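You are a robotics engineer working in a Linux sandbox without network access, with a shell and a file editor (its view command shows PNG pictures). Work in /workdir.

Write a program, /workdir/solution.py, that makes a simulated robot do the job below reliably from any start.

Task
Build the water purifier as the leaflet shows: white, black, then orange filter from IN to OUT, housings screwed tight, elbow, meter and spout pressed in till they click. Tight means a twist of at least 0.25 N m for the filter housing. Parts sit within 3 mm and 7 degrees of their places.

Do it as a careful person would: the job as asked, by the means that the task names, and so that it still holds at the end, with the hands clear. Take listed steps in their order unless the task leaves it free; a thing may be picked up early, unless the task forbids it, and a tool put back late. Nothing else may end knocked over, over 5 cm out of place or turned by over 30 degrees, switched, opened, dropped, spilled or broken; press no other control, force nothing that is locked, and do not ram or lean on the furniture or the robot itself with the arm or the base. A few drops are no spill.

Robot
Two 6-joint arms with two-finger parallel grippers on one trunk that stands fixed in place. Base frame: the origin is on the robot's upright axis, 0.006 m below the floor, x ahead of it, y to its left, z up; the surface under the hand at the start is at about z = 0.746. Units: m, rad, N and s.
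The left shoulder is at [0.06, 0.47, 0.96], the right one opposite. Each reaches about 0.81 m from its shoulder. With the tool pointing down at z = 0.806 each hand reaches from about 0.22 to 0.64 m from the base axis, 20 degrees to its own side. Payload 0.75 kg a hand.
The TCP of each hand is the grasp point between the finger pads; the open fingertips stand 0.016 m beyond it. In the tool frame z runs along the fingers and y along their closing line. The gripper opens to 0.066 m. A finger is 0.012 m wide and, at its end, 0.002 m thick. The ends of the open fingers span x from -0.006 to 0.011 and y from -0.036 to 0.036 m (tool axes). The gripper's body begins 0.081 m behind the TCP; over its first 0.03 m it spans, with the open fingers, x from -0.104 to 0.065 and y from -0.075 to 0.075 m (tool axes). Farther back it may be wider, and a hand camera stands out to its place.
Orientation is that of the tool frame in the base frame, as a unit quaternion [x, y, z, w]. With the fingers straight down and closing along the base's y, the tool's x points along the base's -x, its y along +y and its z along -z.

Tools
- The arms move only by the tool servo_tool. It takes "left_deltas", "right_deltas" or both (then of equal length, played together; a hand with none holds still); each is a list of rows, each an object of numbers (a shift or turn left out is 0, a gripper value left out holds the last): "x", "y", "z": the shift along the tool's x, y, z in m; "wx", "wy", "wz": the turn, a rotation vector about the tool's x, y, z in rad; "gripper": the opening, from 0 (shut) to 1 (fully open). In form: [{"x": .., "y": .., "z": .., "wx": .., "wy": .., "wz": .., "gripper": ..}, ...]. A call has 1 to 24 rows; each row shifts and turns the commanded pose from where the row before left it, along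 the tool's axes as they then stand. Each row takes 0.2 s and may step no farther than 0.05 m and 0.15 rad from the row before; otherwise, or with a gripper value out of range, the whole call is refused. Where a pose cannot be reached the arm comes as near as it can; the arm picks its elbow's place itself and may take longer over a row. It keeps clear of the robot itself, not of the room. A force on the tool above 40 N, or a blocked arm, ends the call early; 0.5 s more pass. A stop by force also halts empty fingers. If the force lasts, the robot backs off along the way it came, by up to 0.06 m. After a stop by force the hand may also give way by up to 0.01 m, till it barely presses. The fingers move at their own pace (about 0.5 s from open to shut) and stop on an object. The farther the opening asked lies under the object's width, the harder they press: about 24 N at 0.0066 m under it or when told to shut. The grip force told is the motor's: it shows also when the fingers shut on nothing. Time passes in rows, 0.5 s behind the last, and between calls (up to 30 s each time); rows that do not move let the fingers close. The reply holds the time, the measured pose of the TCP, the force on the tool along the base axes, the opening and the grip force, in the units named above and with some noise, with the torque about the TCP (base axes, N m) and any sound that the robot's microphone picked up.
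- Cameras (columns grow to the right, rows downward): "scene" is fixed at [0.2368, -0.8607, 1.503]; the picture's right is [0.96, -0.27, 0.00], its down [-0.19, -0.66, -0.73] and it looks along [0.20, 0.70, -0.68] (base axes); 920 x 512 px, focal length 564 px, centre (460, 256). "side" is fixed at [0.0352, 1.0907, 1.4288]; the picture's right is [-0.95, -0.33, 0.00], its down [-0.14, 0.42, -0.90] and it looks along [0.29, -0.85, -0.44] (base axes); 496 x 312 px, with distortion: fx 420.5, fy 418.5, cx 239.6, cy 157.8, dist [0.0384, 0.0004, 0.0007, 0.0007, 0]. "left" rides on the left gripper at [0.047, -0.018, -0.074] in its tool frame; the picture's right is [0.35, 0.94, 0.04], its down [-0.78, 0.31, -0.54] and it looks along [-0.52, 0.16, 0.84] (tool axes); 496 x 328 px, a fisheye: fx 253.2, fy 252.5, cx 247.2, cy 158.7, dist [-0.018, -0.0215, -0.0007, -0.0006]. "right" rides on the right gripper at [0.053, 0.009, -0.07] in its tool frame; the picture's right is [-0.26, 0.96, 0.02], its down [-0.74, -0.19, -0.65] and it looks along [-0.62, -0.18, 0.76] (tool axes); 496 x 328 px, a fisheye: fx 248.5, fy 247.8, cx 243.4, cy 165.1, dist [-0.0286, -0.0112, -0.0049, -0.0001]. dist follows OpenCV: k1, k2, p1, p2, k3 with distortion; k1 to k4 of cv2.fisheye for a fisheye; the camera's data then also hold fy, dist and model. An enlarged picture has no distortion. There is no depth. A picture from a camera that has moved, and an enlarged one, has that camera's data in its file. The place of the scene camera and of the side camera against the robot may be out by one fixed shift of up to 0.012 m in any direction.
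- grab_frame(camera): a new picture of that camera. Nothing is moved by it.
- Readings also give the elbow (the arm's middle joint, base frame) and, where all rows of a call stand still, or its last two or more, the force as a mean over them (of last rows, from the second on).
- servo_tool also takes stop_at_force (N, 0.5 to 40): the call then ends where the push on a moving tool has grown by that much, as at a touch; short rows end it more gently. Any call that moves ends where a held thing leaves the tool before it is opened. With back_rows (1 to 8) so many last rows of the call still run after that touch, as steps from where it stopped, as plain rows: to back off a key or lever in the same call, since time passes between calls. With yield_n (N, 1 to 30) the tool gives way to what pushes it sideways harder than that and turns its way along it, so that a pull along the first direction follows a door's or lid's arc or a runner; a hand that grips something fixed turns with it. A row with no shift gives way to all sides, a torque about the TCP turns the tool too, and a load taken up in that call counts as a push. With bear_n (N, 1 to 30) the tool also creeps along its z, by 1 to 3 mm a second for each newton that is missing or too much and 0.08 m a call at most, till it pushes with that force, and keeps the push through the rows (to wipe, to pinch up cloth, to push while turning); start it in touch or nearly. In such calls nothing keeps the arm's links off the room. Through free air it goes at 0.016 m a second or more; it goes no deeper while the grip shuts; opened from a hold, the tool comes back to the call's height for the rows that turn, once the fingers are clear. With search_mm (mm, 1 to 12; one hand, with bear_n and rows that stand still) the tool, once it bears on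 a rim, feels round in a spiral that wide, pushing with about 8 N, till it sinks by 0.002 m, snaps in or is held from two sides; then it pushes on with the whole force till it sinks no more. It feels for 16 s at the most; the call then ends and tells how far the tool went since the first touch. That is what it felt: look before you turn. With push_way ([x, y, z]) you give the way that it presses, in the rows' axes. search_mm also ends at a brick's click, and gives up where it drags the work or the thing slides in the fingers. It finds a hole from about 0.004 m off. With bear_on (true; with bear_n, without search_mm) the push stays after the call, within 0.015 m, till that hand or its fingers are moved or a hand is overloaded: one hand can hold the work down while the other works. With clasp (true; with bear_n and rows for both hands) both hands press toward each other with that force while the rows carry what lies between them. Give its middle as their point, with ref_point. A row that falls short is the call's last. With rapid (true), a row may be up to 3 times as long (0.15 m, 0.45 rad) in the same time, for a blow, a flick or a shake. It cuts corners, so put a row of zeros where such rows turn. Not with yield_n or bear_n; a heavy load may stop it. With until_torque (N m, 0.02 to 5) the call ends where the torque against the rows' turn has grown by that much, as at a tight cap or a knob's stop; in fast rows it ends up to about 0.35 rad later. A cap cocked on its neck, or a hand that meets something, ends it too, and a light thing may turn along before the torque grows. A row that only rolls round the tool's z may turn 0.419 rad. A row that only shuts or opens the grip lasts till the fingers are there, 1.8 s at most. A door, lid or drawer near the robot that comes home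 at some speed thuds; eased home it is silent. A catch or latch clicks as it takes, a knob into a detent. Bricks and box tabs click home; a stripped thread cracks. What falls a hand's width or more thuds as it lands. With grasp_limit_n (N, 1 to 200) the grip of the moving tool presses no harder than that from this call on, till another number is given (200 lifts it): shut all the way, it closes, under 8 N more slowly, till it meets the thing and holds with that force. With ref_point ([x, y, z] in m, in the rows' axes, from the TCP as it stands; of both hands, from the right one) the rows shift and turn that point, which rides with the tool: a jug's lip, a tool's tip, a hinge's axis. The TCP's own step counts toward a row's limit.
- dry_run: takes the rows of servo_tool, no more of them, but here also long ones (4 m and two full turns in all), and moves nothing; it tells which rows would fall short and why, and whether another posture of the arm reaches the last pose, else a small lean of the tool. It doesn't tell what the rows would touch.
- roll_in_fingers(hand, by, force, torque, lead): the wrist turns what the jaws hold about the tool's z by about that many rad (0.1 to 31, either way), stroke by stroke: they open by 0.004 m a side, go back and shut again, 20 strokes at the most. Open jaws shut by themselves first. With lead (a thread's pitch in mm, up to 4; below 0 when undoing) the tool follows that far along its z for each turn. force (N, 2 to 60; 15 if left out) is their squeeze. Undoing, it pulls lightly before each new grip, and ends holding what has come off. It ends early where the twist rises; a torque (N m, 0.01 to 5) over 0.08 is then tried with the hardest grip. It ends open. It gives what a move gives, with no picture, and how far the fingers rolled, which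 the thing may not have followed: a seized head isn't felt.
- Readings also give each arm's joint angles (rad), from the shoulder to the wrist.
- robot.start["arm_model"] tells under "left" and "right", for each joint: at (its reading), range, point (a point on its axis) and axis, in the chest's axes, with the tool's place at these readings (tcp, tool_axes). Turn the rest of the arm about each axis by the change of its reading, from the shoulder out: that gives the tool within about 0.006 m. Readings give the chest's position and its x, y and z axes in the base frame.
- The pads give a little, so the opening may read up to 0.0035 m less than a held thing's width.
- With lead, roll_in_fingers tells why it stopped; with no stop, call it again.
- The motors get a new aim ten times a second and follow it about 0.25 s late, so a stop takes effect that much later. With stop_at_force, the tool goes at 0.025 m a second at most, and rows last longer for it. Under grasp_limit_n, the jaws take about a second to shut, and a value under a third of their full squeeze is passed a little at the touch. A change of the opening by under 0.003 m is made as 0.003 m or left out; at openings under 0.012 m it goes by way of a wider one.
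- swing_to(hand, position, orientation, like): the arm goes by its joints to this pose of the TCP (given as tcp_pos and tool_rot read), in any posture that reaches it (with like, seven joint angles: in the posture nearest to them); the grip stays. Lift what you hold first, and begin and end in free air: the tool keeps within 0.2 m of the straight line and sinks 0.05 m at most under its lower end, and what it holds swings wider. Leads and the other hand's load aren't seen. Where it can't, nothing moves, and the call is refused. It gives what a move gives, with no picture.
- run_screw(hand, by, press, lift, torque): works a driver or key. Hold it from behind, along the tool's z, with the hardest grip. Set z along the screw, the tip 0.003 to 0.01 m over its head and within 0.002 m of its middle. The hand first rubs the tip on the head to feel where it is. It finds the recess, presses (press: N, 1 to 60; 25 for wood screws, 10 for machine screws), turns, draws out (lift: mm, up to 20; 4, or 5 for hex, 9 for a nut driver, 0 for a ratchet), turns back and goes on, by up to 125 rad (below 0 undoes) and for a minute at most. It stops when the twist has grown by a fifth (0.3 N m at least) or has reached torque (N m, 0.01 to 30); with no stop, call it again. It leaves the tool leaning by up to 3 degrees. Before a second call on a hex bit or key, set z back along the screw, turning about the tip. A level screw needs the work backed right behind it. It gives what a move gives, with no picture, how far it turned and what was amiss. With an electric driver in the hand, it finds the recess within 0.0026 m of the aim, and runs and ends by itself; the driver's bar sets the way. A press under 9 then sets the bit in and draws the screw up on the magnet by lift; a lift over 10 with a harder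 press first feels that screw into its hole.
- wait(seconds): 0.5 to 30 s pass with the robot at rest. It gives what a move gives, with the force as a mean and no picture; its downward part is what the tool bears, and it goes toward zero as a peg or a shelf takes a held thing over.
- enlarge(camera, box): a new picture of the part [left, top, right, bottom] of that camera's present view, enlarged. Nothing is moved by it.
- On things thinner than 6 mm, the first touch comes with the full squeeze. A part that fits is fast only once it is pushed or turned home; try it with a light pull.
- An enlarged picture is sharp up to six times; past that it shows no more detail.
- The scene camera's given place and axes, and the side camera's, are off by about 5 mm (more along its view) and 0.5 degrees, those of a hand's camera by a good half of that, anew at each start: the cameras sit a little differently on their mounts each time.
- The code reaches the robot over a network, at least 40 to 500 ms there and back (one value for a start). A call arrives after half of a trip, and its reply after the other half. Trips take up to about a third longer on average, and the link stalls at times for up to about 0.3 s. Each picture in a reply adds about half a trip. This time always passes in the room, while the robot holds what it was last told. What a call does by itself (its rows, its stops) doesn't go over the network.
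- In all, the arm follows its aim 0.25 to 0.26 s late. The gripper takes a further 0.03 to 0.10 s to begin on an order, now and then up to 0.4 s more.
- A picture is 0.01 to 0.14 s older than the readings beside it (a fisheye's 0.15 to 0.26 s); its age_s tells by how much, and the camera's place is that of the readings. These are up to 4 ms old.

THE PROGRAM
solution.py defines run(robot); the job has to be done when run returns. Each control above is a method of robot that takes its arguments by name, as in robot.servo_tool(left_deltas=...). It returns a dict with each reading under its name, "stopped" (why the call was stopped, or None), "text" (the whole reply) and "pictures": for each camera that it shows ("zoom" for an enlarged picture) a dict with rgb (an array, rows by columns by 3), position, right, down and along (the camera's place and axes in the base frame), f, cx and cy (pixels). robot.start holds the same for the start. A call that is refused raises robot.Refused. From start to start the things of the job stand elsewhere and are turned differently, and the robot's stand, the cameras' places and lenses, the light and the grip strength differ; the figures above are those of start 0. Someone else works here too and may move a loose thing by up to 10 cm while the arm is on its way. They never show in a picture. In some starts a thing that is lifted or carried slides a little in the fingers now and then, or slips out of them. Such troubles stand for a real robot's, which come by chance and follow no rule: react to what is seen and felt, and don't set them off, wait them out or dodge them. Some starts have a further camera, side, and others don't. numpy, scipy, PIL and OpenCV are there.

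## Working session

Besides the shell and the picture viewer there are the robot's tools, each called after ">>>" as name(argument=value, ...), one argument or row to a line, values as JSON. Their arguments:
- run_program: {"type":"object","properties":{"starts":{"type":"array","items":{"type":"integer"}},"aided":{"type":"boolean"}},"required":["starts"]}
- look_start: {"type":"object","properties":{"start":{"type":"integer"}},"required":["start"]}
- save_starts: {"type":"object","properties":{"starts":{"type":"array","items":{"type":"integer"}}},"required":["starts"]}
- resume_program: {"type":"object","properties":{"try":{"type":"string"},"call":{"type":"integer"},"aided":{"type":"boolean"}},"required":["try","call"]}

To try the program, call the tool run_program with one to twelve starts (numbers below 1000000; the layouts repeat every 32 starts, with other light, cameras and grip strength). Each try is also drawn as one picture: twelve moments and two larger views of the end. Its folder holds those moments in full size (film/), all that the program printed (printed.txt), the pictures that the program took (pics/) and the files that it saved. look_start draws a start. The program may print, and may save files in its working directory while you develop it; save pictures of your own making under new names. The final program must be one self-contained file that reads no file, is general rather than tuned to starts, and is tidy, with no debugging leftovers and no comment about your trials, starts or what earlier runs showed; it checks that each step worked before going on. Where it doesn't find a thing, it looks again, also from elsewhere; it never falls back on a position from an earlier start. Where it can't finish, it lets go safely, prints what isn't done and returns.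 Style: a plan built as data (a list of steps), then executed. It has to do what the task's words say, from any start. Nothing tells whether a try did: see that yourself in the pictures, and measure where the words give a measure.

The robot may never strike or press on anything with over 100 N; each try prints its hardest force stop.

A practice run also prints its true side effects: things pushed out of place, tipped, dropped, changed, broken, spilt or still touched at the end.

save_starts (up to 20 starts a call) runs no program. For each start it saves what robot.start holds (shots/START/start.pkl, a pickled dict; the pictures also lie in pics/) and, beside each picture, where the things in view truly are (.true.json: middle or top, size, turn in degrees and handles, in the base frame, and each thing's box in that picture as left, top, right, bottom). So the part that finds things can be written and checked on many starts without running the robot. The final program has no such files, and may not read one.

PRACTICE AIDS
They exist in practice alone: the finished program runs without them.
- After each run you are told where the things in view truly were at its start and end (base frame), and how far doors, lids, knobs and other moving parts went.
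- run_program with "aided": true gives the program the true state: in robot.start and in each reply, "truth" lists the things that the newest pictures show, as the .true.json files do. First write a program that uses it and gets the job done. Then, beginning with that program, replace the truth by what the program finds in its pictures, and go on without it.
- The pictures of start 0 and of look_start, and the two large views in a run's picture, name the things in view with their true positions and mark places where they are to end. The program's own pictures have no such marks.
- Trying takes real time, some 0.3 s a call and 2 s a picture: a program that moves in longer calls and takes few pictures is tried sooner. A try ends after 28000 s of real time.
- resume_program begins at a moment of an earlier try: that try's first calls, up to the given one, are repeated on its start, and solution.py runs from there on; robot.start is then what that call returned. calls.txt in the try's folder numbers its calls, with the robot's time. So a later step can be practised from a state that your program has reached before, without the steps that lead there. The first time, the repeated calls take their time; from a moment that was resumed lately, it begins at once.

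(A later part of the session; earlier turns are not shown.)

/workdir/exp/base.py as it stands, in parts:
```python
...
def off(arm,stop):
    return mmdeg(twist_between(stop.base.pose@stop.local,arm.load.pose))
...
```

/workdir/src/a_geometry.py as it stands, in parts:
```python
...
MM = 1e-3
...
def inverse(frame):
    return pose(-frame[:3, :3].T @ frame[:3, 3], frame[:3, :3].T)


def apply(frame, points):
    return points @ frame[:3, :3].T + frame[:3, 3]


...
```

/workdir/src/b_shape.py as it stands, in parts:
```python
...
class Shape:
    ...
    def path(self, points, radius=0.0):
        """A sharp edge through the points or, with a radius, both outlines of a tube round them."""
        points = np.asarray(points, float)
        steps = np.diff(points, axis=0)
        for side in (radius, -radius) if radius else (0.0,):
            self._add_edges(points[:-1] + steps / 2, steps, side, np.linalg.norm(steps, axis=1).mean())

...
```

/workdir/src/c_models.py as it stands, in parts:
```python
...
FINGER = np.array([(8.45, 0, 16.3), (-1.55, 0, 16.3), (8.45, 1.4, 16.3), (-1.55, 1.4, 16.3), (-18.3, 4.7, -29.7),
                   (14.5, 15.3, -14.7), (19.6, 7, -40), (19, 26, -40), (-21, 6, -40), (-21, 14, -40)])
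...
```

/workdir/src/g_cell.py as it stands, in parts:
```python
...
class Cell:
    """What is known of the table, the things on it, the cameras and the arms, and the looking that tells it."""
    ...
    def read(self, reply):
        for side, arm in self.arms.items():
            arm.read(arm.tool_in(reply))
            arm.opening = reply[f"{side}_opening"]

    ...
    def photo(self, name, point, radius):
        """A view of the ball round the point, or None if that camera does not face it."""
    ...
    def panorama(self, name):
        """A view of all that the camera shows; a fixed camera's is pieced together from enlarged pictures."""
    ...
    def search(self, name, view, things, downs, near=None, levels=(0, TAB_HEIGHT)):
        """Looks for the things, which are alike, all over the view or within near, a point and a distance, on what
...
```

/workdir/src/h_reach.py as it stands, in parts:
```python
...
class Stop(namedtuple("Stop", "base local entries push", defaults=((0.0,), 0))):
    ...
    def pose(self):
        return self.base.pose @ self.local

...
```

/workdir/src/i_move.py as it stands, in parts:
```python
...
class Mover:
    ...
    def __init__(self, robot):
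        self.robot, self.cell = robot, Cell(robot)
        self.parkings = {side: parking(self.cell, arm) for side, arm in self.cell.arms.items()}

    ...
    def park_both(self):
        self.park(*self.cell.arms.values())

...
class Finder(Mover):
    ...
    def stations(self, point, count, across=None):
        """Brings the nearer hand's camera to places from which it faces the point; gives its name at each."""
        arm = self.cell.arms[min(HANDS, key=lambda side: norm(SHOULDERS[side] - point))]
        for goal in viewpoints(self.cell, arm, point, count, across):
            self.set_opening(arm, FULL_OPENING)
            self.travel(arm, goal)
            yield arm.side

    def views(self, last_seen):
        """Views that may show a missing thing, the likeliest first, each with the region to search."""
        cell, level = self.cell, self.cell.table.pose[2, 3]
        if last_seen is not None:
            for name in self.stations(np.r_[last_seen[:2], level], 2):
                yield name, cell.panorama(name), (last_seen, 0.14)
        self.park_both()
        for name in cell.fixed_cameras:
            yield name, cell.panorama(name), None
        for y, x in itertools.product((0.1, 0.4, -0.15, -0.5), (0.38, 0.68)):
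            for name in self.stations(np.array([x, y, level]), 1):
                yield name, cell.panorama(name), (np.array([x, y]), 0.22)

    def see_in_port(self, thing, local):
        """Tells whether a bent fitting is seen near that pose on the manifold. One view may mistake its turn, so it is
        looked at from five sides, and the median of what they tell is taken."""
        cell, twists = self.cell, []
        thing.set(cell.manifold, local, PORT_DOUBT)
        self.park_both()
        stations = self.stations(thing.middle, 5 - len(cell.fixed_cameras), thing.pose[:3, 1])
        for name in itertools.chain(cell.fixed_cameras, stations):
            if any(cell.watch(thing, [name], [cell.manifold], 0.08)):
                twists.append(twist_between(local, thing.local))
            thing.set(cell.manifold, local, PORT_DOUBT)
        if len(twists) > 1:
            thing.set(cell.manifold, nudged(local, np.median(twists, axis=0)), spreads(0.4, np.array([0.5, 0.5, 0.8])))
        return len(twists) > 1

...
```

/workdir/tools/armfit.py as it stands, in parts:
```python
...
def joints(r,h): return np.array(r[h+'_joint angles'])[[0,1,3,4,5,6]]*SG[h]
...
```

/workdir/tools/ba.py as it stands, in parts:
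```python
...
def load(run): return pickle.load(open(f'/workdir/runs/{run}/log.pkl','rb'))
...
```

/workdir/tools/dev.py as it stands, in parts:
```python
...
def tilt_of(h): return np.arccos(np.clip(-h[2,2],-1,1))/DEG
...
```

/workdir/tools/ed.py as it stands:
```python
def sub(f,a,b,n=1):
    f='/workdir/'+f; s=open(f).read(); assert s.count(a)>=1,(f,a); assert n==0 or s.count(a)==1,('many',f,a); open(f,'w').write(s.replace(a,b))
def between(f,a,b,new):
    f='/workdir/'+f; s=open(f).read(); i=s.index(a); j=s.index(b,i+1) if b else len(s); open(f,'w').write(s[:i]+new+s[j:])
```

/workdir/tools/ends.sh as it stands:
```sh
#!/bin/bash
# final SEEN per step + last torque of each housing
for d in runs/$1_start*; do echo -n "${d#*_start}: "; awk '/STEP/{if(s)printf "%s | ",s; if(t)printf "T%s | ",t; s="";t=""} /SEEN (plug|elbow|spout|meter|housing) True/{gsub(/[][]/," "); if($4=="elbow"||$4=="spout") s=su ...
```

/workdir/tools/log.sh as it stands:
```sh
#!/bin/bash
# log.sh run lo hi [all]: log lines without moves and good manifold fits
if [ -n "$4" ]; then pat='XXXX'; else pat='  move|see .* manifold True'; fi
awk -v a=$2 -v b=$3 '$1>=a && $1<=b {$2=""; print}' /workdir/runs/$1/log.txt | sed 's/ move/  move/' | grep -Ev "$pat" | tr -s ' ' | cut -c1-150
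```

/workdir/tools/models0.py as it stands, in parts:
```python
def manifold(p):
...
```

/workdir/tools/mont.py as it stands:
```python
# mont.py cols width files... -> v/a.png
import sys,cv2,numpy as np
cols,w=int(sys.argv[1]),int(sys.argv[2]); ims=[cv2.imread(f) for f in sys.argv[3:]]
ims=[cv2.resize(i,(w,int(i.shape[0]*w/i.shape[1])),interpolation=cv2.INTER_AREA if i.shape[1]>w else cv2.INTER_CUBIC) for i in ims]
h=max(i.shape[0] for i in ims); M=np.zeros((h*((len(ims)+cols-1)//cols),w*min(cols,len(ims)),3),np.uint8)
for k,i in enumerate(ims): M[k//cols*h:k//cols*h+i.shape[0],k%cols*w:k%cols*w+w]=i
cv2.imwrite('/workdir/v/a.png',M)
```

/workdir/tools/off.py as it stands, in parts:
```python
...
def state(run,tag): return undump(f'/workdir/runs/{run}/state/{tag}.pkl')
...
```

View /workdir/v/a.png

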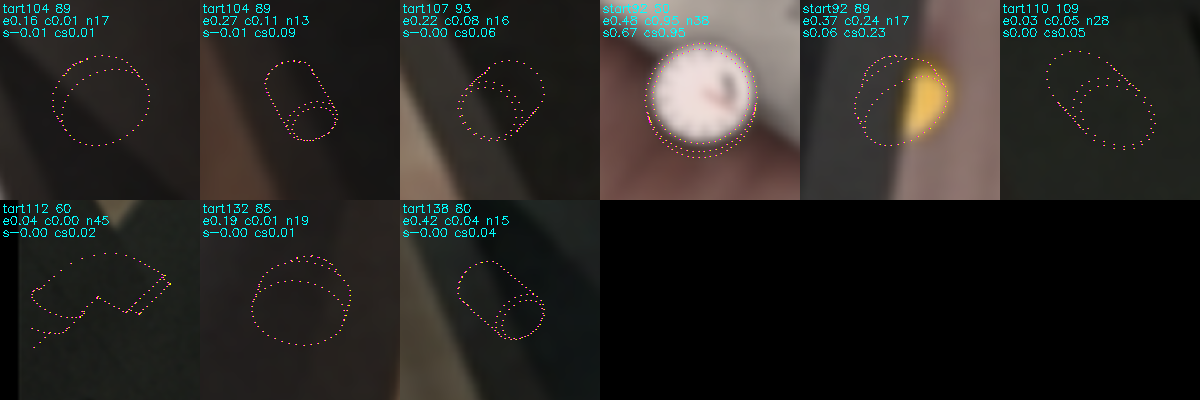

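```bash
cd /workdir && python3 - <<'E'
exec(open('/workdir/tools/ed.py').read())
between('src/i_move.py','    def views(self, last_seen):','    def see_in_port(','''    def close_views(self, spot, radius, count):
        """Views of the table round the spot through a hand's camera, each with the region to search."""
        point = np.r_[spot[:2], self.cell.table.pose[2, 3]]
        for name in self.stations(point, count):
            yield name, self.cell.photo(name, point, radius + 0.05), (point, radius)

    def views(self, last_seen):
        """Views that may show a missing thing, the likeliest first; no two rounds of the table are quite alike."""
        if last_seen is not None:
            yield from self.close_views(last_seen, 0.14, 2)
        self.park_both()
        for name in self.cell.fixed_cameras:
            yield name, self.cell.panorama(name), None
        for y, x in itertools.product((0.1, 0.4, -0.15, -0.5), (0.38, 0.65)):
            yield from self.close_views(self.random.uniform(-0.04, 0.04, 2) + (x, y), 0.24, 1)

''')
sub('src/i_move.py','''        self.robot, self.cell = robot, Cell(robot)
''','''        self.robot, self.cell, self.random = robot, Cell(robot), np.random.default_rng(0)
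''')
E
grep -n "random" src/*.py | grep -v "^src/h_plan.py:12"; cat src/j_work.py
```

```text
src/i_move.py:13:        self.robot, self.cell, self.random = robot, Cell(robot), np.random.default_rng(0)
src/i_move.py:157:            yield from self.close_views(self.random.uniform(-0.04, 0.04, 2) + (x, y), 0.24, 1)


# ---------------------------------------------------------------------------------------------------- handling

# How far a part may have slid in the fingers: as a rule, and if it is not seen within that or has missed its place.
SLIDES = [spreads(np.array([shift, 0.3, shift]), np.array([lean, angle, lean]))
          for shift, angle, lean in ((1, 2, 0.3), (5, 10, 3), (15, 15, 5))]
MOST_TRIES_WITH_LOAD = 3


class Handler(Finder):
    """Takes parts and puts them somewhere."""

    def miss(self, thing, words):
        if thing.parent is self.cell.table:
            thing.blanks.append(thing.middle)
        thing.lose()
        raise Trouble(words)

    def check_up(self, things):
        """Sees from afar that the loose ones of the parts are where they are thought to be."""
        self.park_both()
        for thing in things:
            if thing in self.cell.loose and not thing.missed_here:
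                verdicts = self.cell.watch(thing, self.cell.fixed_cameras)
                if verdicts and not any(verdicts):
                    self.miss(thing, f"the {thing.name} is not where it was")

    def confirm(self, leg):
        """Sees, from just above it, that the part is still where it was."""
        cell, thing = self.cell, leg.thing
        before, loose = thing.pose @ leg.hold.frame, thing.parent is cell.table
        doubt = rest_doubt(thing.kind, thing.local, 3, 4 if thing.local[2, 2] < 0.9 else 0.3)
        thing.loosen_about(thing.shape.bounds[0], doubt)
        verdicts = cell.watch(thing, [leg.arm.side])
        decisive = verdicts and loose and not thing.missed_here
        if not (any(verdicts) or decisive):
            verdicts = cell.watch(thing, cell.fixed_cameras)
        if not any(verdicts) and (verdicts or loose):
            self.miss(thing, f"the {thing.name} is not where it was")
        if norm((thing.pose @ leg.hold.frame - before)[:3, 3]) > 8 * MM:
            raise Trouble(f"the {thing.name} needs another hold")

    def close_on(self, leg):
        """Shuts the fingers, and checks by their opening that the part is between them."""
        self.set_opening(leg.arm, 0)
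        if not max(leg.hold.width - 4 * MM, 2 * MM) < leg.arm.opening < leg.hold.width + 3 * MM:
            self.miss(leg.thing, f"the fingers missed the {leg.thing.name}")

    def approach(self, leg):
        """Brings the open fingers round the part."""
        thing, arm, opening = leg.thing, leg.arm, opening_for(leg.hold.width)
        way = way_back(thing, thing.pose, thing.pose @ leg.hold.frame)
        arm.shunned.append(thing.pose @ leg.hold.frame)
        self.set_opening(arm, opening)
        self.travel(arm, arm.posture(shifted(thing.pose @ leg.hold.frame, way)))
        self.confirm(leg)
        arm.work, arm.way_out = thing, (opening, way)
        for back in [back for back in (0.1, 0.028, 0.012, 0.004, 0) if back < norm(way)]:
            self.glide(arm, shifted(thing.pose @ leg.hold.frame, back * unit(way)))
            if back == 0.028:
                self.confirm(leg)
        arm.shunned.pop()

    def take(self, leg):
        thing, arm = leg.thing, leg.arm
        self.approach(leg)
        arm.shunned.append(arm.hand.pose)
        self.close_on(leg)
        thing.hand_over(arm.hand)
        thing.local = shifted(thing.local, -apply(thing.local, leg.hold.frame[:3, 3])[1] * Y)
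        thing.loosen_about(leg.hold.frame[:3, 3], spreads(0, 0.8))
        arm.load, arm.tries_with_load, thing.taken_from = thing, 0, thing.pose
        if not leg.stop.holds(thing) or (thing.clicked and not leg.stop.push):
            self.lift(arm)
        arm.shunned.pop()

    def see_load(self, arm, cameras, others=()):
        """Sees how the part sits in the fingers, where it may have slid; tells whether no camera denies it."""
        thing = arm.load
        radius = max(0.06, thing.shape.bounds[1] + 0.02) if others else None
        for doubt in SLIDES[1:] if arm.tries_with_load > 1 else SLIDES:
            thing.loosen_about(inverse(thing.local)[:3, 3], doubt)
            verdicts = self.cell.watch(thing, cameras, others, radius)
            if any(verdicts) or not verdicts:
                return True
        thing.set(arm.hand, thing.local, SLIDES[0])
        return False

    def lift(self, arm):
        """Raises the part straight out of what it stands in."""
        thing = arm.load
        if thing.depth:
            start = arm.hand.pose
            self.draw(arm, start, Z, thing.depth - MM, 9 * MM, 30 if thing.clicked else 12)
            if thing.clicked:
                self.leave_load(arm)
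                raise Trouble(f"the {thing.name} sits askew and does not come out again")
            self.glide(arm, shifted(start, (thing.depth + HOVER) * Z))
            thing.depth = 0
            self.see_load(arm, [arm.side])

    def aim(self, leg, height):
        """The frame of the hand that holds the part so high over the leg's stop."""
        return shifted(leg.stop.pose, height * Z) @ inverse(leg.thing.local)

    def line_up(self, leg, entry):
        """Brings the part to just above a height at which it enters something, by what the cameras show of both."""
        cell, arm, base, before = self.cell, leg.arm, leg.stop.base, leg.thing.local
        self.glide(arm, self.aim(leg, entry + 0.012))
        if base is cell.table:
            self.see_load(arm, [arm.side])
        else:
            cell.manifold.loosen(spreads(np.array([0.3, 0.3, 0]), 0.1 * Z))
            cell.see(cell.panorama(arm.side), cell.manifold)
            if base is not cell.manifold:
                base.loosen(spreads(0, np.array([0.7, 0.7, 0])))
            if not self.see_load(arm, cell.fixed_cameras + [arm.side], [base]) and len(leg.thing.blanks) < 2:
                leg.thing.blanks.append(leg.thing.middle)
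                arm.tries_with_load = MOST_TRIES_WITH_LOAD
                raise Trouble(f"the {leg.thing.name} is not seen in the fingers")
        if step_size(self.aim(leg, 0), leg.stop.pose @ inverse(before)) > 0.6:
            raise Trouble(f"the {leg.thing.name} slid in the fingers")
        for height in (0.008, 0.005, 0.002):
            self.glide(arm, self.aim(leg, entry + height))

    def lowest(self, leg):
        """The least height over the stop to which the hand has room to go; a pushed part may slide in the fingers."""
        thing, arm, stop = leg.thing, leg.arm, leg.stop
        balls = np.vstack([finger_balls(arm.opening), finger_balls(opening_for(leg.hold.width)), arm.body])
        heights, radii = np.arange(3, -26 if stop.push else -3.1, -0.5) * MM, balls[:, 3]
        middles = apply(self.aim(leg, 0), balls[:, :3]) + heights[:, None, None] * Z
        free = clearances(self.cell, middles, radii, [thing]).min(1) > (-2.5 if stop.push else 0.3) * MM
        free &= (heights > -3.1 * MM) | (gaps_to(thing.shape, stop.pose, middles, radii)[:, radii > 0].min(1) > 0)
        return heights[max(np.cumprod(free).sum() - 1, 0)]

    def sink(self, leg):
        """Lowers the part till it rests; where it sticks, the push grows as far as is safe there."""
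        thing, arm, stop, lowest = leg.thing, leg.arm, leg.stop, self.lowest(leg)
        thing.depth, push, trim = max(stop.entries[0], SOCKET_DEPTH), 0, np.zeros(3)
        for _ in range(24):
            before = stop.offset(thing)[2]
            aim = self.aim(leg, before - 2 * MM if push else max(before - 4 * MM, lowest))
            stopped = self.glide(arm, shifted(aim, trim), push)["stopped"]
            trim, height = trimmed(trim, stop.offset(thing) * (1, 1, 0), 3 * MM), stop.offset(thing)[2]
            if stopped or thing.clicked or height < lowest + 0.7 * MM:
                break
            if before - height < MM:
                limit = stop.push if height < 3 * MM else np.clip(stop.push, 6, np.inf if stop.holds(thing) else 12)
                if push >= limit:
                    break
                push = min(push + 6, limit)
        arrived = stop.holds(thing) if stop.entries[-1] else height < 4 * MM
        if push:
            self.glide(arm, self.aim(leg, height), 0)
        if not arrived:
            raise Trouble(f"the {thing.name} did not go down into its place")

    def let_go(self, leg):
        """Opens the fingers and backs off; the part is taken to stay as it was held."""
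        thing, arm = leg.thing, leg.arm
        thing.hand_over(leg.stop.base)
        arm.load, arm.way_out = None, (opening_for(leg.hold.width), way_back(thing, thing.pose, arm.hand.pose))
        self.back_off(arm)

    def put(self, leg):
        """Brings the held part to the leg's stop; if it stands in that already, it is only turned and pushed."""
        thing, arm, stop = leg.thing, leg.arm, leg.stop
        arm.shunned.append(self.aim(leg, 0))
        hand = inverse(thing.local)
        turning = free_turn(self.cell, arm, thing, hand, arm.opening, stop) if stop.holds(thing) else None
        if turning is not None:
            self.follow(arm, turning, 0)
        else:
            self.lift(arm)
            self.travel(arm, arm.posture(self.aim(leg, stop.entries[0] + HOVER)))
            for entry in stop.entries:
                thing.depth = stop.entries[0] - entry
                self.line_up(leg, entry)
        self.sink(leg)
        arm.shunned.pop()
        self.let_go(leg)

    def leave_load(self, arm):
        """Opens the fingers and backs off; the part will have to be looked for."""
        thing, arm.load = arm.load, None
        arm.way_out = opening_for(arm.opening + MM), way_back(thing, thing.pose, arm.hand.pose)
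        thing.lose()
        self.back_off(arm)

    def see_left(self, leg):
        """Sees whether the part stayed where it was let go."""
        self.see_at(leg.thing, leg.stop.base, leg.stop.local)

    def put_down(self, arm):
        """Gets rid of the held part: on a free spot if that can be, else on whatever it comes to rest on below."""
        thing, arm.tries_with_load = arm.load, max(arm.tries_with_load, MOST_TRIES_WITH_LOAD) + 1
        leg = arm.tries_with_load <= MOST_TRIES_WITH_LOAD + 1 and resting_leg(self.cell, thing)
        if leg:
            self.put(leg)
            return self.see_left(leg)
        for _ in range(60):
            before = arm.hand.pose
            if self.glide(arm, shifted(before, -7 * MM * Z), 0)["stopped"] or (before - arm.hand.pose)[2, 3] < 2 * MM:
                break
        return self.leave_load(arm)

    def make_room(self, things, choose):
        """Moves away one of the fewest neighbours without which choose would give a leg for the parts."""
        cell = self.cell
        for count, thing in itertools.product((1, 2, 4), things):
            others = sorted((other for other in cell.loose if other is not thing),
                            key=lambda other: norm(other.middle - thing.middle))
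            for some in itertools.combinations(others[:4], count):
                with cell.without(some):
                    freed = choose([thing])
                for other in some if freed else ():
                    if clearing_leg(cell, other, thing):
                        return self.see_left(self.carry([other], lambda held: clearing_leg(cell, held[0], thing)))
        raise OutOfReach(f"no hand can bring the {things[0].name} to its place")

    def settle_others(self, things):
        """Puts down any other part that is still held, and finds any that got lost."""
        for other in self.cell.things:
            if other not in things and self.cell.arm_with(other):
                self.put_down(self.cell.arm_with(other))
            if other not in things and not other.parent and other.last_seen is not None and not self.locate(other):
                other.last_seen = None

    def carry(self, things, choose):
        """Does the leg that choose gives for the parts, and gives it back.

        Where the leg ends is chosen anew once it is seen how the part really sits in the fingers."""
        self.settle_others(things)
        arm = next(filter(None, map(self.cell.arm_with, things)), None)
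        if not arm:
            leg = choose(things)
            if not leg:
                self.check_up(things)
                self.make_room(things, choose)
                raise Trouble(f"the {things[0].name} was hemmed in")
            self.take(leg)
            arm = leg.arm
        leg = arm.tries_with_load < MOST_TRIES_WITH_LOAD and choose([arm.load])
        if not leg:
            self.put_down(arm)
            raise Trouble(f"the {things[0].name} needs another hold")
        arm.tries_with_load += 1
        self.put(leg)
        return leg

    def free_hands(self):
        for arm in self.cell.arms.values():
            self.back_off(arm)

    def withdraw(self):
        """Puts down what is still held, and takes both hands away."""
        for arm in self.cell.arms.values():
            if arm.load:
                self.put_down(arm)
        self.park_both()


# ---------------------------------------------------------------------------------------------------- building

SCREW_PUSH = 4
SEATED_TORQUE, TIGHT_READING = 0.35, 0.5
MOST_TURN, STROKE_RESERVE = 2000 * DEG, 15 * DEG


class Seat(namedtuple("Seat", "part base foot yaw entries release push")):
    """Where a part belongs on a base: its foot (mm) and yaw (degrees), the heights at which the foot meets something
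    on the way down, the height at which the part is let go, and the hardest push (N) that it gets."""

    @property
    def home(self):
        return pose(np.array(self.foot) * MM, turn(self.yaw * DEG * Z))

    @property
    def loosely(self):
        """The seat of a fitting that is only stood in its port."""
        return self._replace(release=self.entries[0] - LOOSE_DEPTH / MM, push=0)

    def stop(self, cell):
        return Stop(cell.named(self.base)[0], shifted(self.home, (self.release - self.foot[2]) * MM * Z),
                    tuple((entry - self.release) * MM for entry in self.entries), self.push)

    def has(self, thing, height=1.8 * MM, angle=6 * DEG):
        """Whether the part was seen in the seat, at most so high over its home and so far turned."""
        off = inverse(self.home) @ thing.local
        yaw = 0 if thing.kind.round else abs(yaw_of(off[:3, 0]))
        return (isinstance(thing.parent, Thing) and thing.parent.name == self.base and norm(off[:2, 3]) < 2.5 * MM
                and off[2, 3] < height and max(angle_between(off[:3, 2], Z), yaw) < angle)

    def takes(self, thing):
        """Whether the part may go home now. A click locks a fitting's turn, so that has to be seen right before."""
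        return thing.kind.round or (self.has(thing, 7 * MM, 20 * DEG) and not thing.clicked)


class Builder(Handler):
    """Fits the parts."""

    def find_again(self, thing, seat):
        """Looks for a lost part, first in the seat if it was last seen over that; an insert is hidden there."""
        goal = seat.stop(self.cell)
        over = thing.last_seen is not None and norm((thing.last_seen - goal.pose[:3, 3])[:2]) < thing.shape.bounds[1]
        guess = (goal.base, seat.home) if over and thing.kind.round and seat.part not in INSERTS else None
        if not self.locate(thing, guess):
            if not (over and seat.part in INSERTS):
                raise Trouble(f"the {thing.name} was not found")
            thing.set(goal.base, seat.home, SEAT_DOUBT)
        if goal.holds(thing) and thing.parent is not goal.base:
            if not self.see_at(thing, goal.base, inverse(goal.base.pose) @ thing.pose):
                raise Trouble(f"the {thing.name} was not found")
        if thing.parent is goal.base:
            thing.depth = max(goal.entries[0], SOCKET_DEPTH)

    def bring(self, seat, is_there):
        """Carries a part to the seat, leg by leg, till it is seen to be there; gives the part."""
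        cell, goal = self.cell, seat.stop(self.cell)
        for _ in range(7):
            things = [thing for thing in cell.named(seat.part) if not thing.fitted]
            for thing in things:
                if not thing.parent:
                    self.find_again(thing, seat)
                if is_there(thing):
                    return thing
            things = [thing for thing in things if cell.arm_with(thing) or goal.holds(thing)] or things
            stop = goal if seat.takes(things[0]) else seat.loosely.stop(cell)
            leg = self.carry(things, lambda some: next_leg(cell, some, stop)[1])
            if leg.last and seat.part in INSERTS:
                leg.thing.set(goal.base, seat.home, SEAT_DOUBT)
            elif not (leg.last and seat.part == "ring" and self.see_at(leg.thing, goal.base, seat.home)):
                self.see_left(leg)
        raise Trouble(f"the {seat.part} did not get home")

    def set_aside(self, seats):
        """Moves the parts that would be out of reach behind the manifold once those before them stand on it."""
        cell, homes, foreseen = self.cell, {"manifold": pose()}, []
        for i, seat in enumerate(seats):
            goal = seat.stop(cell)
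            goal = goal._replace(base=cell.manifold, local=homes[seat.base] @ goal.local)
            if all(later.part != seat.part for later in seats[i + 1:]):
                for thing in cell.named(seat.part):
                    if not thing.parent and thing.last_seen is not None:
                        self.locate(thing)
                    if cell.arm_with(thing) or (thing in cell.loose and better_early(cell, thing, goal, foreseen)):
                        with contextlib.suppress(OutOfReach):
                            self.see_left(self.carry([thing], lambda some: early_leg(cell, some[0], goal, foreseen)[1]))
            homes[seat.part] = homes[seat.base] @ seat.home
            foreseen.append((KINDS[seat.part].shape, cell.manifold.pose @ homes[seat.part]))

    def stand_loosely(self, seat, barring):
        """Stands a fitting loosely in its port now, if the part of the other seat would bar its way there later."""
        cell, goal = self.cell, seat.stop(self.cell)
        thing, foreseen = cell.named(seat.part)[0], [(KINDS[barring.part].shape, barring.stop(cell).pose)]
        leg = thing in cell.loose and next_leg(cell, [thing], goal, foreseen)[1]
        if not (leg and leg.last):
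            self.bring(seat, lambda fitting: fitting.parent is goal.base and goal.holds(fitting))

    def place(self, seat):
        self.bring(seat, seat.has).fitted = True

    def straighten(self, seat):
        """Sets a seated part upright if it leans; with each try a little more of a lean is let pass."""
        thing, angles = self.cell.named(seat.part)[0], itertools.count(1.2 * DEG, 0.5 * DEG)
        thing.fitted = False
        if thing.parent is self.cell.manifold:
            self.see_at(thing, thing.parent, thing.local)
        with contextlib.suppress(OutOfReach):
            self.bring(seat, lambda part: seat.has(part, angle=next(angles)))
        thing.fitted = seat.has(thing)
        if not thing.fitted:
            raise Trouble(f"the {thing.name} cannot be set upright")

    def click_in(self, seat):
        """Presses a fitting in till it clicks, or till it is seen right down after several hard pushes."""
        looks = itertools.count()
        self.bring(seat, lambda thing: seat.has(thing) if thing.clicked
                   else next(looks) > 4 and seat.has(thing, 0.5 * MM)).fitted = True

    def swivel(self, leg, start, end, push=None, **options):
        """Turns the hand clockwise about the axis of the part, from one angle past the leg's hold to another."""
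        place, angles = leg.thing.pose, np.linspace(start, end, 2 + int(abs(end - start) / (7.5 * DEG)))[1:]
        hands = place @ frames(np.zeros(3), spin(2, -angles)) @ leg.hold.frame
        if push is not None:
            hands[:, 2, 3] = leg.arm.hand.pose[2, 3]
        reply = self.follow(leg.arm, leg.arm.posture(hands), push, **options)
        lag = yaw_of((inverse(place) @ leg.arm.hand.pose @ inverse(hands[-1]) @ place)[:3, 0])
        return reply, end - lag

    def tighten(self, leg, angle):
        """Goes on in small steps from where the twist began to grow; tells whether the housing then is tight."""
        for start in angle + np.arange(3) * 6 * DEG:
            reply, _ = self.swivel(leg, start, start + 6 * DEG, SCREW_PUSH)
            if reply[f"{leg.arm.side}_wrist_torque"][2] > TIGHT_READING:
                return True
        return False

    def screw_down(self, leg, stroke):
        """Turns the housing, stroke by stroke, till it is tight."""
        for _ in range(int(MOST_TURN / stroke)):
            self.close_on(leg)
            reply, angle = self.swivel(leg, 0, stroke, SCREW_PUSH, until_torque=SEATED_TORQUE)
            seated = "torque" in (reply["stopped"] or "") or reply[f"{leg.arm.side}_wrist_torque"][2] > SEATED_TORQUE
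            if seated and self.tighten(leg, angle):
                return
            self.glide(leg.arm, leg.arm.hand.pose, 0)
            if not self.open_to(leg.arm, FULL_OPENING):
                leg.arm.shunned.append(leg.arm.hand.pose)
                raise Trouble("the fingers have no room to open")
            self.swivel(leg, angle, 0)
        raise Trouble("the housing did not get tight")

    def screw_on(self, seat):
        """Puts a housing on its thread and screws it down. The hand keeps to the height of the thread's start, and
        has room to sink from there."""
        cell = self.cell
        thing = self.bring(seat, lambda housing: seat.has(housing, 9 * MM))
        thing.set(cell.manifold, seat.home, spreads(np.array([0.5, 0.5, 3]), 0.3))
        leg, span = longest_stroke(cell, thing)
        thing.local = shifted(seat.home, 3 * MM * Z)
        self.approach(leg)
        leg.arm.shunned.append(leg.arm.hand.pose)
        thing.local = shifted(thing.local, (seat.release * MM - thing.local[2, 3]) * Z)
        self.screw_down(leg, max(span - STROKE_RESERVE, 0.7 * span))
        self.back_off(leg.arm)
        thing.fitted = self.see_at(thing, cell.manifold, seat.home) and seat.has(thing)
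        if not thing.fitted:
            raise Trouble("the housing is not down on its ring")
```

```bash
cd /workdir && grep -n "STEP 1[1-7] \|SEEN plug\|TROUBLE" runs/038_start132/log.txt | cut -c1-140; tools/ends.sh 038
```

```text
394: 304  375.8 STEP 11 push a plug into the white filter
446: 340  422.7 SEEN plug True [  0.   90.8  97.6  -0.2   0.3 130. ]
447: 340  422.7 STEP 12 push a plug into the black filter
507: 380  472.1 SEEN plug True [  0.5  -0.6 105.1   1.4  -0.4 160.6]
539: 403  500.8 SEEN plug True [ -0.1   0.4 104.4  -0.1  -0.9 121.5]
540: 403  500.8 STEP 13 push a plug into the orange filter
596: 440  544.0 SEEN plug True [  0.2 -89.5  97.6  -0.8  -0.2 -20.1]
597: 440  544.0 STEP 14 set aside the parts that would get out of reach
601: 440  544.0 STEP 15 see that the black filter stands upright
609: 443  544.0 STEP 16 screw a housing tight over the black filter
668: 481  599.3 TROUBLE the housing did not go down into its place
806: 581  777.5 STEP 17 see that the white filter stands upright
1137: 849 1221.8 TROUBLE the strainer is not where it was
108: p102.4 | p102.9 | p103.3 | h5. | T1.11 | h4.8 | T0.84 | h5.1 | T0.61 | el 21.1 y90.2 | m2.8 | sp 20.3 y-179.3 | 
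109: p102.8 | p102.6 | p102.7 | h5.1 | T0.85 | h5. | T0.61 | h4.9 | T0.67 | el 21.3 y90.1 | 
110: p102.7 | p102.7 | p102.8 | h4.7 | T1.04 | h4.8 | T0.78 | h4.7 | T1.16 | el 21.2 y89.5 | m2.9 | sp 20.7 y-177.3 | 
111: p103.4 | p103.9 | p102.9 | h4.8 | T0.93 | h4.7 | T1.07 | h5.2 | T0.54 | el 21. y89.9 | m2.7 | sp 21.2 y-178. | 
112: p-29.6 | p102.9 | p103.3 | p102.8 | h4.9 | T0.66 | h4.7 | T0.64 | h4.9 | T0.6 | el 21.1 y89.7 | m2.8 | sp 21. y-175.3 | 
113: h-29.7 | p102.5 | p102.8 | p102.7 | h4.9 | T1.04 | h5. | T0.95 | h5.2 | T1.03 | el 21.1 y89.6 | m2.9 | sp 20.9 y-179.4 | 
132: p97.6 | p104.4 | p97.6 | h4.6 | T1.02 | h4.7 | T0.69 | h5. | T0.61 | el 20.9 y90.4 | m2.8 | sp 20.5 y177.1 | 
138: p-29.7 | p103.1 | p103. | p102.7 | h5. | T0.6 | h5. | T0.75 | h4.9 | T0.91 | el 21.3 y88.5 | m2.7 | sp 21. y180. | 
```

```bash
cd /workdir; tools/log.sh 038_start132 322 341 all | cut -c1-130; cat tools/fits.py; python3 tools/fits.py 6 250 plug 038_start132:338:340 038_start132:378:380 038_start132:401:403 038_start132:438:440
```

```text
323 see right white filter True e0.76 c0.97 s0.61 [1.4 0.5 1.2 0.4 0.1 0.2]
323 see right plug True e0.83 c0.12 s0.88 [-0.3 -0.4 1.9 -0.6 0. 0.5]
323 INHAND plug [0.2 0.2 0.1 0.7 0.6 0.1]
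324 move right 1 err [-1.1 -0.5 -1.9 -0.1 0.1 0. ] F [-9.4 -5.5 1.5] T [0.09, -0.14, -0.22] op 22.3
324 at [ -0.8 90.8 117.5 0.3 0.7 129.9]
325 move right 1 err [ 1. 0.5 0.5 0. -0.1 -0.2] F [-1. -1.2 1.8] T [0.03, 0.16, 0.18] op 22.3
325 at [ 1.5 91.6 116.8 0.1 0.6 129.7]
326 move right 1 err [-0.5 0.2 0.6 0.2 0. -0.1] F [-0.9 -1.2 2.5] T [0.08, 0.03, -0.07] op 22.3
326 at [ -0. 91.5 114. 0.2 0.4 129.8]
327 move right 1 err [-0.1 -0.8 -0.3 0. 0. -0. ] F [1.7 1.1 4.2] T [-0.04, 0.15, 0.24] op 22.3 push 0
327 at [ 0.3 90.4 109.7 0.2 0.6 129.9]
328 move right 1 err [ 0.4 -0.3 3.8 0.4 -0.2 -0.2] F [0.4 0.4 6.9] T [-0.12, 0.13, 0.23] op 22.3 push 0
328 at [ 1. 91. 109.5 -0.1 0.2 129.7]
329 move right 1 err [ 0. -0.1 -0.3 0.2 -0.1 -0.1] F [-3. -3. 7.6] T [-0.01, 0.0, -0.09] op 22.3 push 6
329 at [ 0.5 91.2 107.2 0.1 0.4 129.8]
330 move right 1 err [ 0.3 -0. 1.8 0.3 -0.2 0. ] F [-3.9 -3.5 8.5] T [-0.13, -0.03, 0.04] op 22.3 push 6
330 at [ 0.8 91.3 107. -0.1 0.3 129.9]
331 move right 1 err [ 0.3 -0.2 0.6 0.2 0.1 -0.1] F [-6.9 -4.3 14. ] T [-0.08, -0.23, -0.16] op 22.3 push 12
331 at [ 0.7 91.1 105.6 0.3 0.4 129.8]
332 move right 1 err [ 0.5 0. 1.9 0.2 0.1 -0.1] F [-6.8 -6.3 17.4] T [-0.08, 0.01, 0.09] op 22.3 push 12
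332 at [ 0.9 91.3 105.5 0.3 0.4 129.8]
333 move right 1 err [ 0.4 -0. 1.7 0.4 -0.1 -0.2] F [ 5.3 1.4 22.9] T [-0.06, 0.1, 0.16] op 22.3 push 18
333 at [ 0.9 91.3 105.2 0. 0.3 129.7]
334 move right 1 err [ 0.7 -0.4 1.7 0.3 0.2 -0.3] F [-5.7 -5.3 26.7] T [0.11, -0.16, -0.32] op 22.3 push 24
334 at [ 1. 90.9 105. 0.4 0.3 129.6]
335 move right 1 err [0.2 0.1 1.1 0. 0.2 0.2] F [ 0.7 -0.4 2.7] T [-0.09, 0.16, 0.24] op 22.3 push 0
335 at [ 0.5 91.4 106. 0.4 0.6 130.1]
337 move right 1 err [-0.4 -0.1 -1.4 -0.2 0.4 -0.2] F [ 1.3 1.1 -6. ] T [0.04, -0.1, -0.21] op 37.3 push 0
338 move right 1 err [ 0.6 -1.2 -1.5 0. 0.1 0. ] F [ 1.3 1.7 -6.1] T [0.06, -0.12, -0.27] op 37.3 push 0
339 move right 3 err [-0.2 -1.7 -1.9 -0. 0.2 -0.2] F [ 2.2 2.1 -6.5] T [0.13, -0.12, -0.18] op 37.3 push 0
340 see side white filter True e1.00 c0.98 s0.46 [ 0.1 0.3 -0.2 0.6 -0.1 -0.3]
340 see side plug True e0.85 c1.00 s0.32 [ 0.1 5. 1.9 -0.4 0. -0. ]
340 SEEN plug True [ 0. 90.8 97.6 -0.2 0.3 130. ]
340 STEP 12 push a plug into the black filter
340 LEG plug 2.6 2.6s right tilt 5>5 w24 from [ 342.9 -326. 744.4] to [ 0. 0. 86.5] yaw 0 True
# fits.py cols width pattern run... : montage of the overlays whose log line matches
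import sys,re,glob,subprocess
cols,w,pat=sys.argv[1:4]; fs=[]
for run in sys.argv[4:]:
    lo,hi=0,9999
    if ':' in run: run,lo,hi=run.split(':'); lo,hi=int(lo),int(hi)
    cnt={}
    for l in open(f'/workdir/runs/{run}/log.txt'):
        p=l.split()
        if len(p)>2 and p[2]=='see':
            n=int(p[0]); k=cnt.get(n,0); cnt[n]=k+1; g=sorted(glob.glob(f'/workdir/runs/{run}/fit/{n:04d}_*'))
            if re.search(pat,l) and lo<=n<=hi and k<len(g): fs.append(g[k])
print(len(fs),' '.join(f.split('/')[3][9:]+':'+f.split('/')[-1][:4].lstrip('0') for f in fs[:40])); subprocess.run(['python3','/workdir/tools/mont.py',cols,w]+fs[:40])
8 132:340 132:378 132:379 132:380 132:402 132:403 132:439 132:440
```

View /workdir/v/a.png

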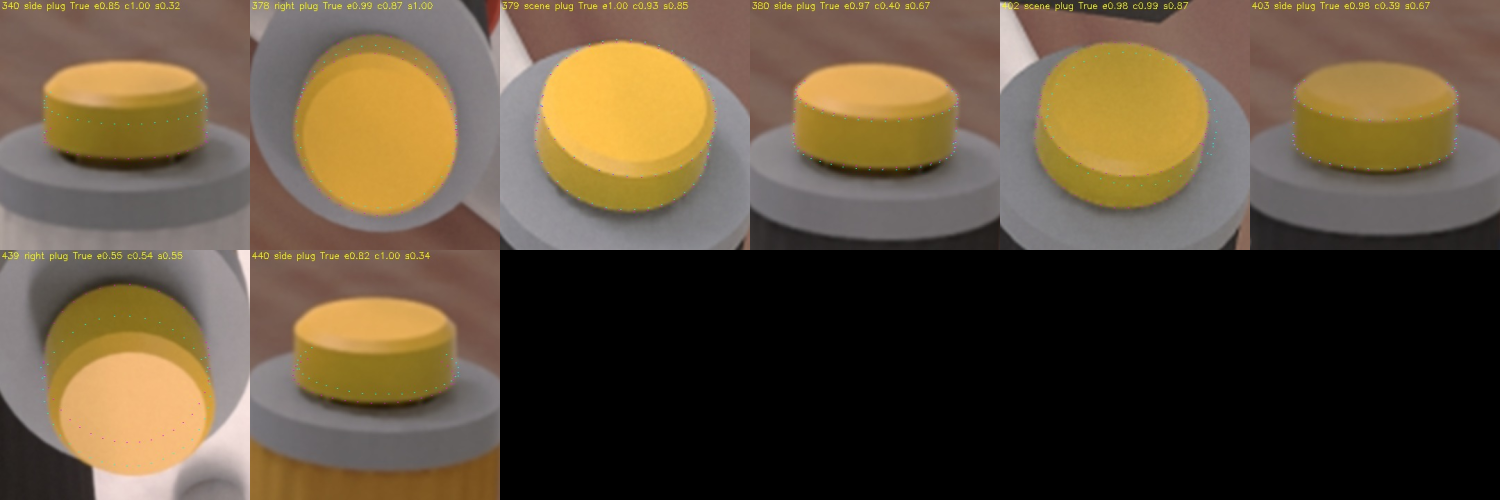

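```bash
cd /workdir && cat > /tmp/t3.py <<'E'
exec(open('/workdir/tools/off.py').read())
for run in sorted(os.listdir('/workdir/runs')):
    if not run.startswith(('037','038')): continue
    moves=pickle.load(open(f'/workdir/runs/{run}/moves.pkl','rb'))
    if not os.path.exists(f'/workdir/runs/{run}/state/s13.pkl'): continue
    c=state(run,'s13').cell
    ats={int(l.split()[0]):l.split('[')[1].split(']')[0].split() for l in open(f'/workdir/runs/{run}/log.txt') if '  at [' in l}
    out=[]
    for i,d in enumerate(moves):
        if d['load']=='plug' and d['push'] and d['push']>0 and moves[i+1]['push']==0:
            a=c.arms[d['side']]; a.joints.read=d['q']
            h=inverse(c.manifold.pose)@a.hand.pose
            tips=np.vstack([(FINGER[:4]+(0,11.2,0))*(1,s,1) for s in (1,-1)])*MM
            out.append('%d p%d F%.0f tip %.1f tilt %.0f plug %s'%(d['call'],d['push'],d['F'][2],apply(h,tips)[:,2].min()/MM,tilt_of(h),ats.get(d['call'],'???')[2]))
    print(run[-4:],' | '.join(out))
E
python3 /tmp/t3.py; grep -i -o "filter plug[^;]*;\|[a-z]* filter[^;]*;" runs/038_start132/*.txt | tail -8; ls runs/038_start132
```

```text
t100 354 p24 F30 tip 114.9 tilt 18 plug 102.4 | 394 p24 F24 tip 113.4 tilt 2 plug 102. | 976 p24 F23 tip 111.3 tilt 1 plug 101.5
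t101 335 p24 F26 tip 111.7 tilt 26 plug 102.4 | 374 p24 F27 tip 111.0 tilt 11 plug 102.5 | 415 p24 F27 tip 111.6 tilt 37 plug 101.2
t102 318 p24 F31 tip 111.4 tilt 47 plug 102. | 357 p24 F26 tip 113.8 tilt 33 plug 102.5 | 395 p24 F26 tip 110.7 tilt 24 plug 102.1
t104 347 p24 F28 tip 110.5 tilt 25 plug 100.7 | 389 p24 F23 tip 110.3 tilt 16 plug 97.8 | 431 p24 F29 tip 111.2 tilt 36 plug 101.6
t106 370 p24 F29 tip 111.3 tilt 39 plug 101.8 | 410 p24 F26 tip 113.2 tilt 48 plug 104. | 449 p24 F24 tip 113.3 tilt 31 plug 103.8
t107 352 p24 F19 tip 113.1 tilt 14 plug 102.8 | 393 p24 F23 tip 112.5 tilt 0 plug 102.7 | 438 p24 F27 tip 114.6 tilt 25 plug 102.5
rt92 339 p24 F26 tip 112.3 tilt 25 plug 104.1 | 381 p24 F29 tip 111.4 tilt 58 plug 103.9 | 419 p24 F22 tip 112.5 tilt 26 plug 105.3 | 444 p24 F29 tip 111.3 tilt 60 plug 103.6 | 482 p24 F26 tip 112.4 tilt 31 plug 104.6
rt95 334 p24 F25 tip 112.7 tilt 39 plug 101.6 | 377 p24 F26 tip 110.9 tilt 20 plug 99.9 | 483 p24 F27 tip 110.8 tilt 44 plug 99.3
t108 343 p24 F23 tip 110.5 tilt 22 plug 101.4 | 383 p24 F23 tip 110.1 tilt 19 plug 102.1 | 458 p24 F26 tip 110.3 tilt 27 plug 99.7
t109 390 p24 F32 tip 109.8 tilt 33 plug 101.1 | 432 p24 F32 tip 110.1 tilt 20 plug 101.3 | 505 p24 F23 tip 110.5 tilt 9 plug 100.9
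t110 348 p24 F27 tip 112.2 tilt 35 plug 102.4 | 388 p24 F25 tip 112.8 tilt 39 plug 102.6 | 477 p24 F31 tip 111.6 tilt 38 plug 102.9
t111 324 p24 F25 tip 111.2 tilt 43 plug 97.6 | 365 p24 F24 tip 110.8 tilt 25 plug 101.4 | 408 p24 F28 tip 111.5 tilt 36 plug 101.6
t112 385 p24 F26 tip 111.1 tilt 45 plug 101.5 | 428 p24 F22 tip 110.7 tilt 30 plug 98.4 | 470 p24 F22 tip 110.5 tilt 15 plug 98.3
t113 440 p24 F28 tip 111.7 tilt 35 plug 102.1 | 480 p24 F24 tip 111.5 tilt 20 plug 101.8 | 520 p24 F24 tip 112.2 tilt 54 plug 102.4
t132 334 p24 F27 tip 112.3 tilt 47 plug 105. | 372 p24 F24 tip 113.4 tilt 4 plug 104.4 | 396 p24 F27 tip 112.3 tilt 60 plug 104. | 433 p24 F29 tip 112.5 tilt 38 plug 104.2
t138 359 p24 F24 tip 111.2 tilt 38 plug 100.5 | 403 p24 F25 tip 111.0 tilt 24 plug 99.9 | 447 p24 F18 tip 111.0 tilt 36 plug 96.5
calls.txt
film
film.png
fit
log.txt
moves.pkl
pics
printed.txt
snap
solution.py
state
```

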